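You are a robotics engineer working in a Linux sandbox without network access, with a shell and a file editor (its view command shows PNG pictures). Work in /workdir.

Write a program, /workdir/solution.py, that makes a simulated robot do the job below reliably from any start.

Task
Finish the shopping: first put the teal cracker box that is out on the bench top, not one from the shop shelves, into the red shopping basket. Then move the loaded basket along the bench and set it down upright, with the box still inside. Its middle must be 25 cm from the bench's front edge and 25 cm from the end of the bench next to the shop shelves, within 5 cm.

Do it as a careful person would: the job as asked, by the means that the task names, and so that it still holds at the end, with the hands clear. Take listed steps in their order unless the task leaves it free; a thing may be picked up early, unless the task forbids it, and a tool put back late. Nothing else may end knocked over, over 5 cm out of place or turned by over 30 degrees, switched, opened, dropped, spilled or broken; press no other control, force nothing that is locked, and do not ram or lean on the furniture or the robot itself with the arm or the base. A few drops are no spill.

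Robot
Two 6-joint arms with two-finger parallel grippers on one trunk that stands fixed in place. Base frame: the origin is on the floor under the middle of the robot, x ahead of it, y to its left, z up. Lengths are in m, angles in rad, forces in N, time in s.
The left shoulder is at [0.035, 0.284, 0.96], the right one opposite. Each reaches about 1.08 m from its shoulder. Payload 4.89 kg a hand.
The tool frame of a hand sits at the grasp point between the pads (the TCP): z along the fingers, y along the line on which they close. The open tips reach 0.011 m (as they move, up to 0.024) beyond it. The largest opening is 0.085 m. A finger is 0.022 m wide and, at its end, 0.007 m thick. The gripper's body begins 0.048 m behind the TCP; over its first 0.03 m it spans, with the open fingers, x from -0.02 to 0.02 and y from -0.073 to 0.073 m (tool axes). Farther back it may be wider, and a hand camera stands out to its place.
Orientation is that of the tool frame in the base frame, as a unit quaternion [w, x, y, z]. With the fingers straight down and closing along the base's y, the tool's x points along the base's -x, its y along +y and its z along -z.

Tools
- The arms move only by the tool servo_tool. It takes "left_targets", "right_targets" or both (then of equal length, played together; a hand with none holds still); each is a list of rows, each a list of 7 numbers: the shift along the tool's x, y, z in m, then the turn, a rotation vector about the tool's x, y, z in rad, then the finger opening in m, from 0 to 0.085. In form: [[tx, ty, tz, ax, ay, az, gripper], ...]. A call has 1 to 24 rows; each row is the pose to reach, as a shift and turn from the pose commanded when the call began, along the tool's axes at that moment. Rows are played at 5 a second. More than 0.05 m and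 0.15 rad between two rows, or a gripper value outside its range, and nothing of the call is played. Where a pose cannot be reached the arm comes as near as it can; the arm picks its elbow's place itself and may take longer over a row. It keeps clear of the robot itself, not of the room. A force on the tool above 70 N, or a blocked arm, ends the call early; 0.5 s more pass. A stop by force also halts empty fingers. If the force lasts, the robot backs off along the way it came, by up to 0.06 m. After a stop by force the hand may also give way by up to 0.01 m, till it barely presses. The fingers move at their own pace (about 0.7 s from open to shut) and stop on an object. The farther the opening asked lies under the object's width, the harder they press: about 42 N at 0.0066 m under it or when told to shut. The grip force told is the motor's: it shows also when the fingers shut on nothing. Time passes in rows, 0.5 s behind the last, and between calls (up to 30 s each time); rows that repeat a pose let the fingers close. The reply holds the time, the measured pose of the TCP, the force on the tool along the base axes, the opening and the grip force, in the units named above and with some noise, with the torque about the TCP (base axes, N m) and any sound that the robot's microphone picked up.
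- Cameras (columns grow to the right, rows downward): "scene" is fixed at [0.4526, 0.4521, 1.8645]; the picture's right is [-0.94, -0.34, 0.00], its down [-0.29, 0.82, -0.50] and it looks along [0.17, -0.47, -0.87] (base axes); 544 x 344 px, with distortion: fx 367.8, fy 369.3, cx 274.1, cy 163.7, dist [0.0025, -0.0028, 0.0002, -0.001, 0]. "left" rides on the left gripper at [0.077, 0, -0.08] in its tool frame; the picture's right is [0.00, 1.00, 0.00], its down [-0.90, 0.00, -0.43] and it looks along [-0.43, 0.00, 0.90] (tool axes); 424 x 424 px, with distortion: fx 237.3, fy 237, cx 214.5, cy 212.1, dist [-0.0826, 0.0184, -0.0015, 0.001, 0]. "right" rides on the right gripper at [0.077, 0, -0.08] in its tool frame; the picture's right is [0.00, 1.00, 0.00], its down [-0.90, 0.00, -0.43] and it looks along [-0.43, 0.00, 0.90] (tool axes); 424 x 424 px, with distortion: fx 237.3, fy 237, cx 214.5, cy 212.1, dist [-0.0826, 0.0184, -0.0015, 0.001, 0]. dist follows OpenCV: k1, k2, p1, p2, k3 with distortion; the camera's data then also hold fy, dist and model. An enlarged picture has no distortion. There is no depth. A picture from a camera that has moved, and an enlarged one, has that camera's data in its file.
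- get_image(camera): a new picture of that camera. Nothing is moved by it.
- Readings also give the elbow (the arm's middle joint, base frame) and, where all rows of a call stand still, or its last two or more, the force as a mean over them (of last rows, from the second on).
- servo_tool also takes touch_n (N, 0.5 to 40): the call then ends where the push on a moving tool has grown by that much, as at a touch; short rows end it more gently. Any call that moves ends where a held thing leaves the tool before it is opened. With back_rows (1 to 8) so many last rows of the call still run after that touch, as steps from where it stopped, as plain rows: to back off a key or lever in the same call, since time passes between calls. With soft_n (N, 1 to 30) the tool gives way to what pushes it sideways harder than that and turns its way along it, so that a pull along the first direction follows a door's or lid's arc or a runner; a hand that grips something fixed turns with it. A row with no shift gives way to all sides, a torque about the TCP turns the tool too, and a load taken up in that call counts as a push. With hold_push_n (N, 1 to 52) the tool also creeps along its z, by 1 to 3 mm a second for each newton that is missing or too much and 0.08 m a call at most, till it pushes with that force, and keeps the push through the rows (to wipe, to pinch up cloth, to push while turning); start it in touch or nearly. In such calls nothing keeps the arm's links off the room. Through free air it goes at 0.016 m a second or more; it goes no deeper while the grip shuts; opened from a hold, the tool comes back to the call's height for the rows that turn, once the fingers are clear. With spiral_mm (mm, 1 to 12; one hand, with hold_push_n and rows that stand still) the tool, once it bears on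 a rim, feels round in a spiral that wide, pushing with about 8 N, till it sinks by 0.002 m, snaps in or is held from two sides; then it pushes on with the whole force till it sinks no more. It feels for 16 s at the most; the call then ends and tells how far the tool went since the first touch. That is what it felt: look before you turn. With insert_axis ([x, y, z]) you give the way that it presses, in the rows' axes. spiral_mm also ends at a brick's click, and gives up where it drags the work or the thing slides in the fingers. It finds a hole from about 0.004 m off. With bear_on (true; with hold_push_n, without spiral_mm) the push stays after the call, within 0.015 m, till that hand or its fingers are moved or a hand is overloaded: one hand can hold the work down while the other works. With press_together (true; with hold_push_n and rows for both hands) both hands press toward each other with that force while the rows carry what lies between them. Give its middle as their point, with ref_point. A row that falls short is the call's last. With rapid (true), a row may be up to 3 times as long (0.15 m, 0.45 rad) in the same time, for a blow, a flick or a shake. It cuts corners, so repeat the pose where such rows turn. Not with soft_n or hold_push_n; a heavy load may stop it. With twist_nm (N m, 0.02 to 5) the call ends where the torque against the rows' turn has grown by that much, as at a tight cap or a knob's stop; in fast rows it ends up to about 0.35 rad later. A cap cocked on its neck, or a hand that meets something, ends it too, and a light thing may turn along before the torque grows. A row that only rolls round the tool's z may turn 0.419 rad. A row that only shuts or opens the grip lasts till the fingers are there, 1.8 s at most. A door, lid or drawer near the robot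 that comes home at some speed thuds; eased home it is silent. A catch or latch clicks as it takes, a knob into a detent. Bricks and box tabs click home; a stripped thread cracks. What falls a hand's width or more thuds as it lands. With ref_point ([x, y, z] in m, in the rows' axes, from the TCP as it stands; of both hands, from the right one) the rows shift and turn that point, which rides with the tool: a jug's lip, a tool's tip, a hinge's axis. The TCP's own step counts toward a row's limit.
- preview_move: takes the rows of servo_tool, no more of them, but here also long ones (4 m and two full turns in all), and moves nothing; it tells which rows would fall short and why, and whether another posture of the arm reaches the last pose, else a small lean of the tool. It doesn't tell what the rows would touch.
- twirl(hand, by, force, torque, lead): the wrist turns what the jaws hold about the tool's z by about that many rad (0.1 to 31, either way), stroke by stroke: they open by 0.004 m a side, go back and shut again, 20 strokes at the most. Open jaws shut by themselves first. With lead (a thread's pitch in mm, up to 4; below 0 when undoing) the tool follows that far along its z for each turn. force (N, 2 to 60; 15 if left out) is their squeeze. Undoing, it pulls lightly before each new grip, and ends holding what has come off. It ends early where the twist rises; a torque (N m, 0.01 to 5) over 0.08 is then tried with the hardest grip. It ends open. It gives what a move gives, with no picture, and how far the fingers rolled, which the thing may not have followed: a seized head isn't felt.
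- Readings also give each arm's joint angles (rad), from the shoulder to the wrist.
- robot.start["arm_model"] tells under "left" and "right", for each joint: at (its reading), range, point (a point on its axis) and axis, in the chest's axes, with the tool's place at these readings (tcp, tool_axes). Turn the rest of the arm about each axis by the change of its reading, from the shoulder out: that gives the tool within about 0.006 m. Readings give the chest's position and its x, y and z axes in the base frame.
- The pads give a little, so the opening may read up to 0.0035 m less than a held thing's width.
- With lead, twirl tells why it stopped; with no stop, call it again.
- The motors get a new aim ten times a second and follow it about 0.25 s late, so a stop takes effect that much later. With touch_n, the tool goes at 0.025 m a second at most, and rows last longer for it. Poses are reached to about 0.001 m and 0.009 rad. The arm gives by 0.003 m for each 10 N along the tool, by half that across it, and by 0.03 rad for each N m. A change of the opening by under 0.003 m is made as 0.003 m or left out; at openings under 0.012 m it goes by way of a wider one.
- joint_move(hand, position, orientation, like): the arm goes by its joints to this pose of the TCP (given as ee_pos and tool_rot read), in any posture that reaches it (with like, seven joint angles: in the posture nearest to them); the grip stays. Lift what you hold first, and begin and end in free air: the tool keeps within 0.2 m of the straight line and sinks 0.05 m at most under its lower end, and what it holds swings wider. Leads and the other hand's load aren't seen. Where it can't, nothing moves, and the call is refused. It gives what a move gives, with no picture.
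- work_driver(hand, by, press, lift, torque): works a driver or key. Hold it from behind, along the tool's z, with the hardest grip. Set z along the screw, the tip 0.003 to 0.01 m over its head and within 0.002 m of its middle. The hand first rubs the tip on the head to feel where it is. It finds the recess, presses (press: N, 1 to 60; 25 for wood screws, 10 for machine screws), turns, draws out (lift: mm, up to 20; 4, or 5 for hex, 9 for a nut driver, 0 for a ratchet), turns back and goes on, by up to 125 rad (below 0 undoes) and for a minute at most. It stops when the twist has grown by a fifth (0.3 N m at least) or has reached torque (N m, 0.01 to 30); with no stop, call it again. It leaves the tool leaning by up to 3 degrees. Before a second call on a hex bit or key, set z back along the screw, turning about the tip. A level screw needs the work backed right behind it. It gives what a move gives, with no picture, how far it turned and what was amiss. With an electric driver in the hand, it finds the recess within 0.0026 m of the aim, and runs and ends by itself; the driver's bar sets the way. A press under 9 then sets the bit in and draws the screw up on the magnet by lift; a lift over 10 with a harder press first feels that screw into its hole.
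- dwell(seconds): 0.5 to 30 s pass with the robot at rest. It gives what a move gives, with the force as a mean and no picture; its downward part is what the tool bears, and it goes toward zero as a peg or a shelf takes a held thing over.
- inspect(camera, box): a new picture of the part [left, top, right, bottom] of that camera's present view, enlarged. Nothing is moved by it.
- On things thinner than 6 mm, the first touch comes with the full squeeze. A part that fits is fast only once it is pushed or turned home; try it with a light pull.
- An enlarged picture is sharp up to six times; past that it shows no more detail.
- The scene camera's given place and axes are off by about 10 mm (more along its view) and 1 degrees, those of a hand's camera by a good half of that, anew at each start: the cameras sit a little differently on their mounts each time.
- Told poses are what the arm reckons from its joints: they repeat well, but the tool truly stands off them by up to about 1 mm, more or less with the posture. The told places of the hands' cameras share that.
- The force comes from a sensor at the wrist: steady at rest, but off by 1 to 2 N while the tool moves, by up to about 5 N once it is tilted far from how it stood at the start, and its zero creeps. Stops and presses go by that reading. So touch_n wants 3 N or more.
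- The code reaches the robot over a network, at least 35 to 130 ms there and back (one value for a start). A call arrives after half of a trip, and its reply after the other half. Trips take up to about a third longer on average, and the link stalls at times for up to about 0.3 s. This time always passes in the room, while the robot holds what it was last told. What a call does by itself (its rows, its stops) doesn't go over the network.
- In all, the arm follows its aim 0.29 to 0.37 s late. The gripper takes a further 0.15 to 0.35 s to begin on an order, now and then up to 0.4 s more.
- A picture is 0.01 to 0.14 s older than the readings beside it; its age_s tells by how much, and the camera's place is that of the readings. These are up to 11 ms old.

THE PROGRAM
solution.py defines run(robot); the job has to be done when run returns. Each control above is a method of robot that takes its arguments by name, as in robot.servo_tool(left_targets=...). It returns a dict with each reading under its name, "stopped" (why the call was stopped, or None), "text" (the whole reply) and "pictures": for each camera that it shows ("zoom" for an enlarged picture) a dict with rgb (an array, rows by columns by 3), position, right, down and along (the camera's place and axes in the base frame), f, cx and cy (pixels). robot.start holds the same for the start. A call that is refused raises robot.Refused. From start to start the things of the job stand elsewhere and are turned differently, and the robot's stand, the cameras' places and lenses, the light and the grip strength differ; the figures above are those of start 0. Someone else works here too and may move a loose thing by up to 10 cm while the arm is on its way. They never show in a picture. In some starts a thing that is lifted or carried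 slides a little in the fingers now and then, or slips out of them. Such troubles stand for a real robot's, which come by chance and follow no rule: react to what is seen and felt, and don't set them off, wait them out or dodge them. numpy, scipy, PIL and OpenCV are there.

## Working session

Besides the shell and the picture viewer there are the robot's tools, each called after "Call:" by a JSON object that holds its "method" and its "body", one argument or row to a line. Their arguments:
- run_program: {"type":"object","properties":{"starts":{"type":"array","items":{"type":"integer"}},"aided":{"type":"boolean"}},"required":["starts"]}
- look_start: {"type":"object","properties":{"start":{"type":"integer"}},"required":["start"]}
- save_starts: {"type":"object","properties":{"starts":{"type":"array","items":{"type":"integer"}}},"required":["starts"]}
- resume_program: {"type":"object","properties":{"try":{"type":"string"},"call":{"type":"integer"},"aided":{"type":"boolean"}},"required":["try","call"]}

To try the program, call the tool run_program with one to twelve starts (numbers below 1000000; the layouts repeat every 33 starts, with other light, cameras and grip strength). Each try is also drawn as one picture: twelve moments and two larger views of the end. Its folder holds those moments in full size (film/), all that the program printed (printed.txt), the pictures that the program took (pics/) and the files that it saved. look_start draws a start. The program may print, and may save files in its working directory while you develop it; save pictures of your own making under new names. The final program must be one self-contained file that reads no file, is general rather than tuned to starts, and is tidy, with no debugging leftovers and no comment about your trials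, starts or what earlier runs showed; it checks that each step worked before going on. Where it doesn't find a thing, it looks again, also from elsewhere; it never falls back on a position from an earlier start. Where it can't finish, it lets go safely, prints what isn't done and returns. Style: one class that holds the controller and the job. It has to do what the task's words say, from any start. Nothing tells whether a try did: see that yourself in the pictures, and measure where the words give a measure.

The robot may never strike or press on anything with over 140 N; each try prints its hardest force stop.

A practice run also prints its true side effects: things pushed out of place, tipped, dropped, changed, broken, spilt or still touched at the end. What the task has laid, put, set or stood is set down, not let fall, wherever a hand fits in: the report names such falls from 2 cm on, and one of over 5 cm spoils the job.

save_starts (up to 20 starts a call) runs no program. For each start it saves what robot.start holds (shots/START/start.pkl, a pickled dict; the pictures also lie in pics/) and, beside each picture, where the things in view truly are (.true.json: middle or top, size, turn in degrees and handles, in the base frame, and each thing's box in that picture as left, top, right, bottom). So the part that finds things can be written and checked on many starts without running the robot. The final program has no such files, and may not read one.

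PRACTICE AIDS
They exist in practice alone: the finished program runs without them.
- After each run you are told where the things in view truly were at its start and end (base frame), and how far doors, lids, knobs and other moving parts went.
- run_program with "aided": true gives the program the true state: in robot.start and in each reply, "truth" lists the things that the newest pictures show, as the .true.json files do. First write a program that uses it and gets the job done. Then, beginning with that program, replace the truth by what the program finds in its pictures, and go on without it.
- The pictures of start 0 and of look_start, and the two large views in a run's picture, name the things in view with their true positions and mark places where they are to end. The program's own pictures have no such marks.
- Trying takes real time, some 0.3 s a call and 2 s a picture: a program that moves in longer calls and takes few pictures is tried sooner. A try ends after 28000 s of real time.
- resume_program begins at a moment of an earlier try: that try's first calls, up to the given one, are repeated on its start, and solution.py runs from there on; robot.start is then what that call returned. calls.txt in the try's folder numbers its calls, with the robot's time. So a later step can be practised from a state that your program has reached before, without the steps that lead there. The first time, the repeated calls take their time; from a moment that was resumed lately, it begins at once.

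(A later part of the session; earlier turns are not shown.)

View /workdir/view/ends052.png

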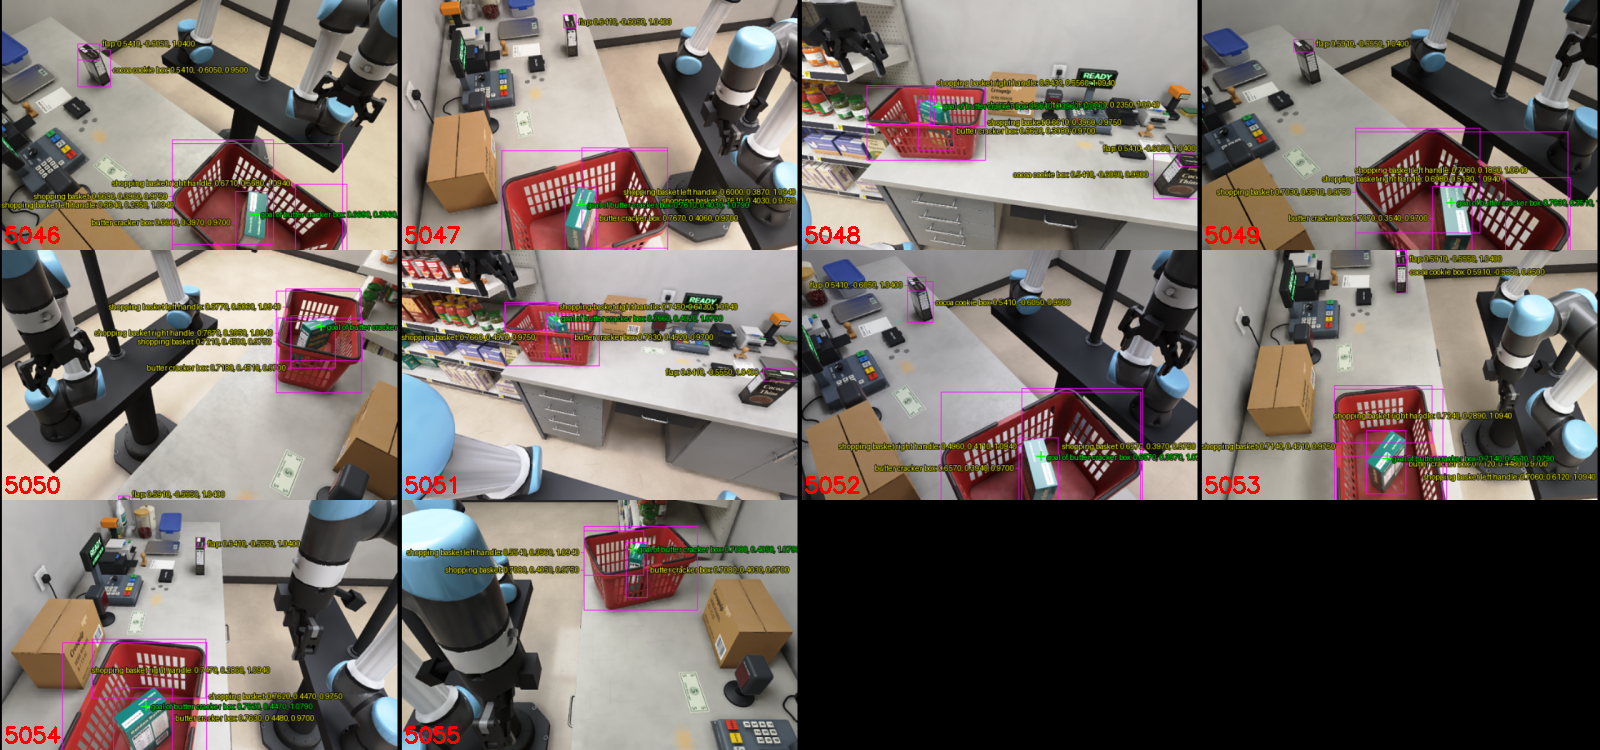

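View /workdir/view/m.png

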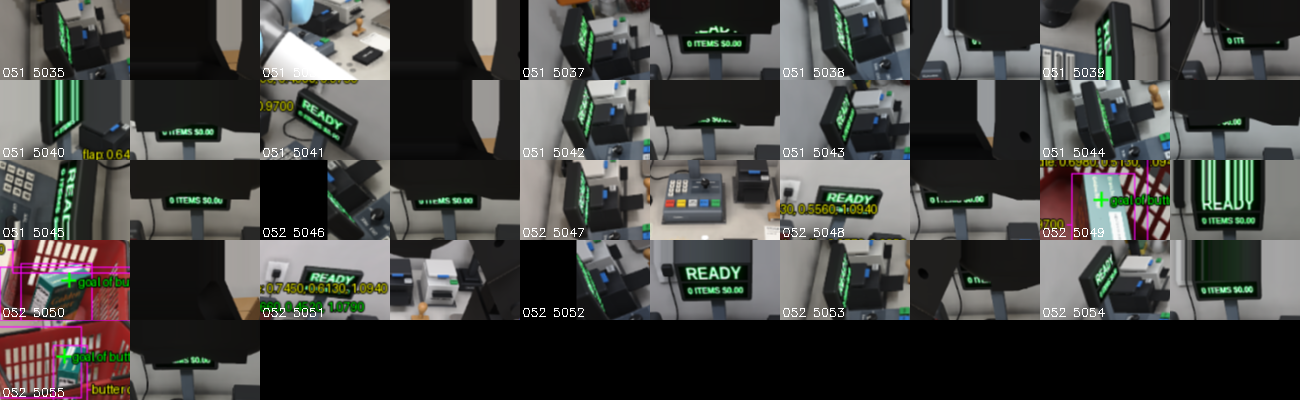

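View /workdir/view/till2.png

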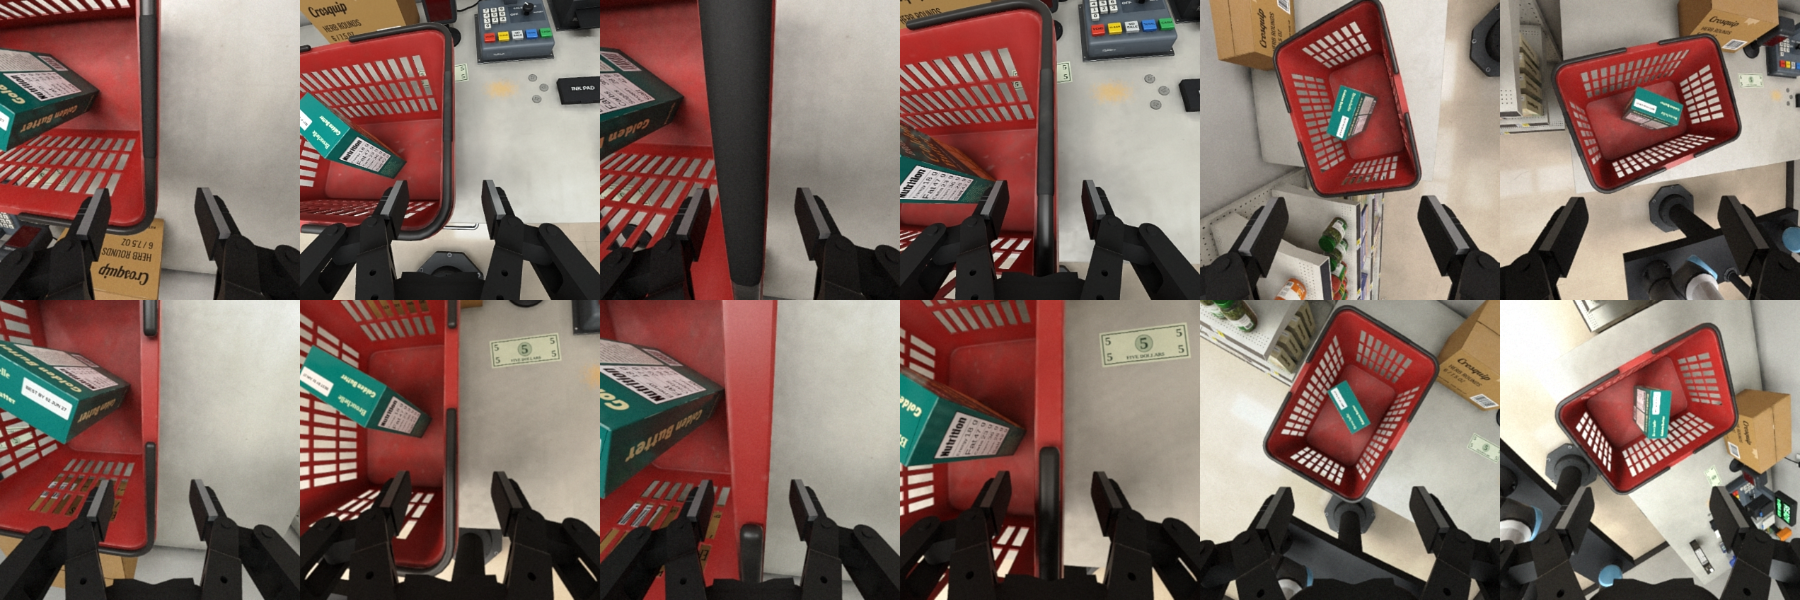

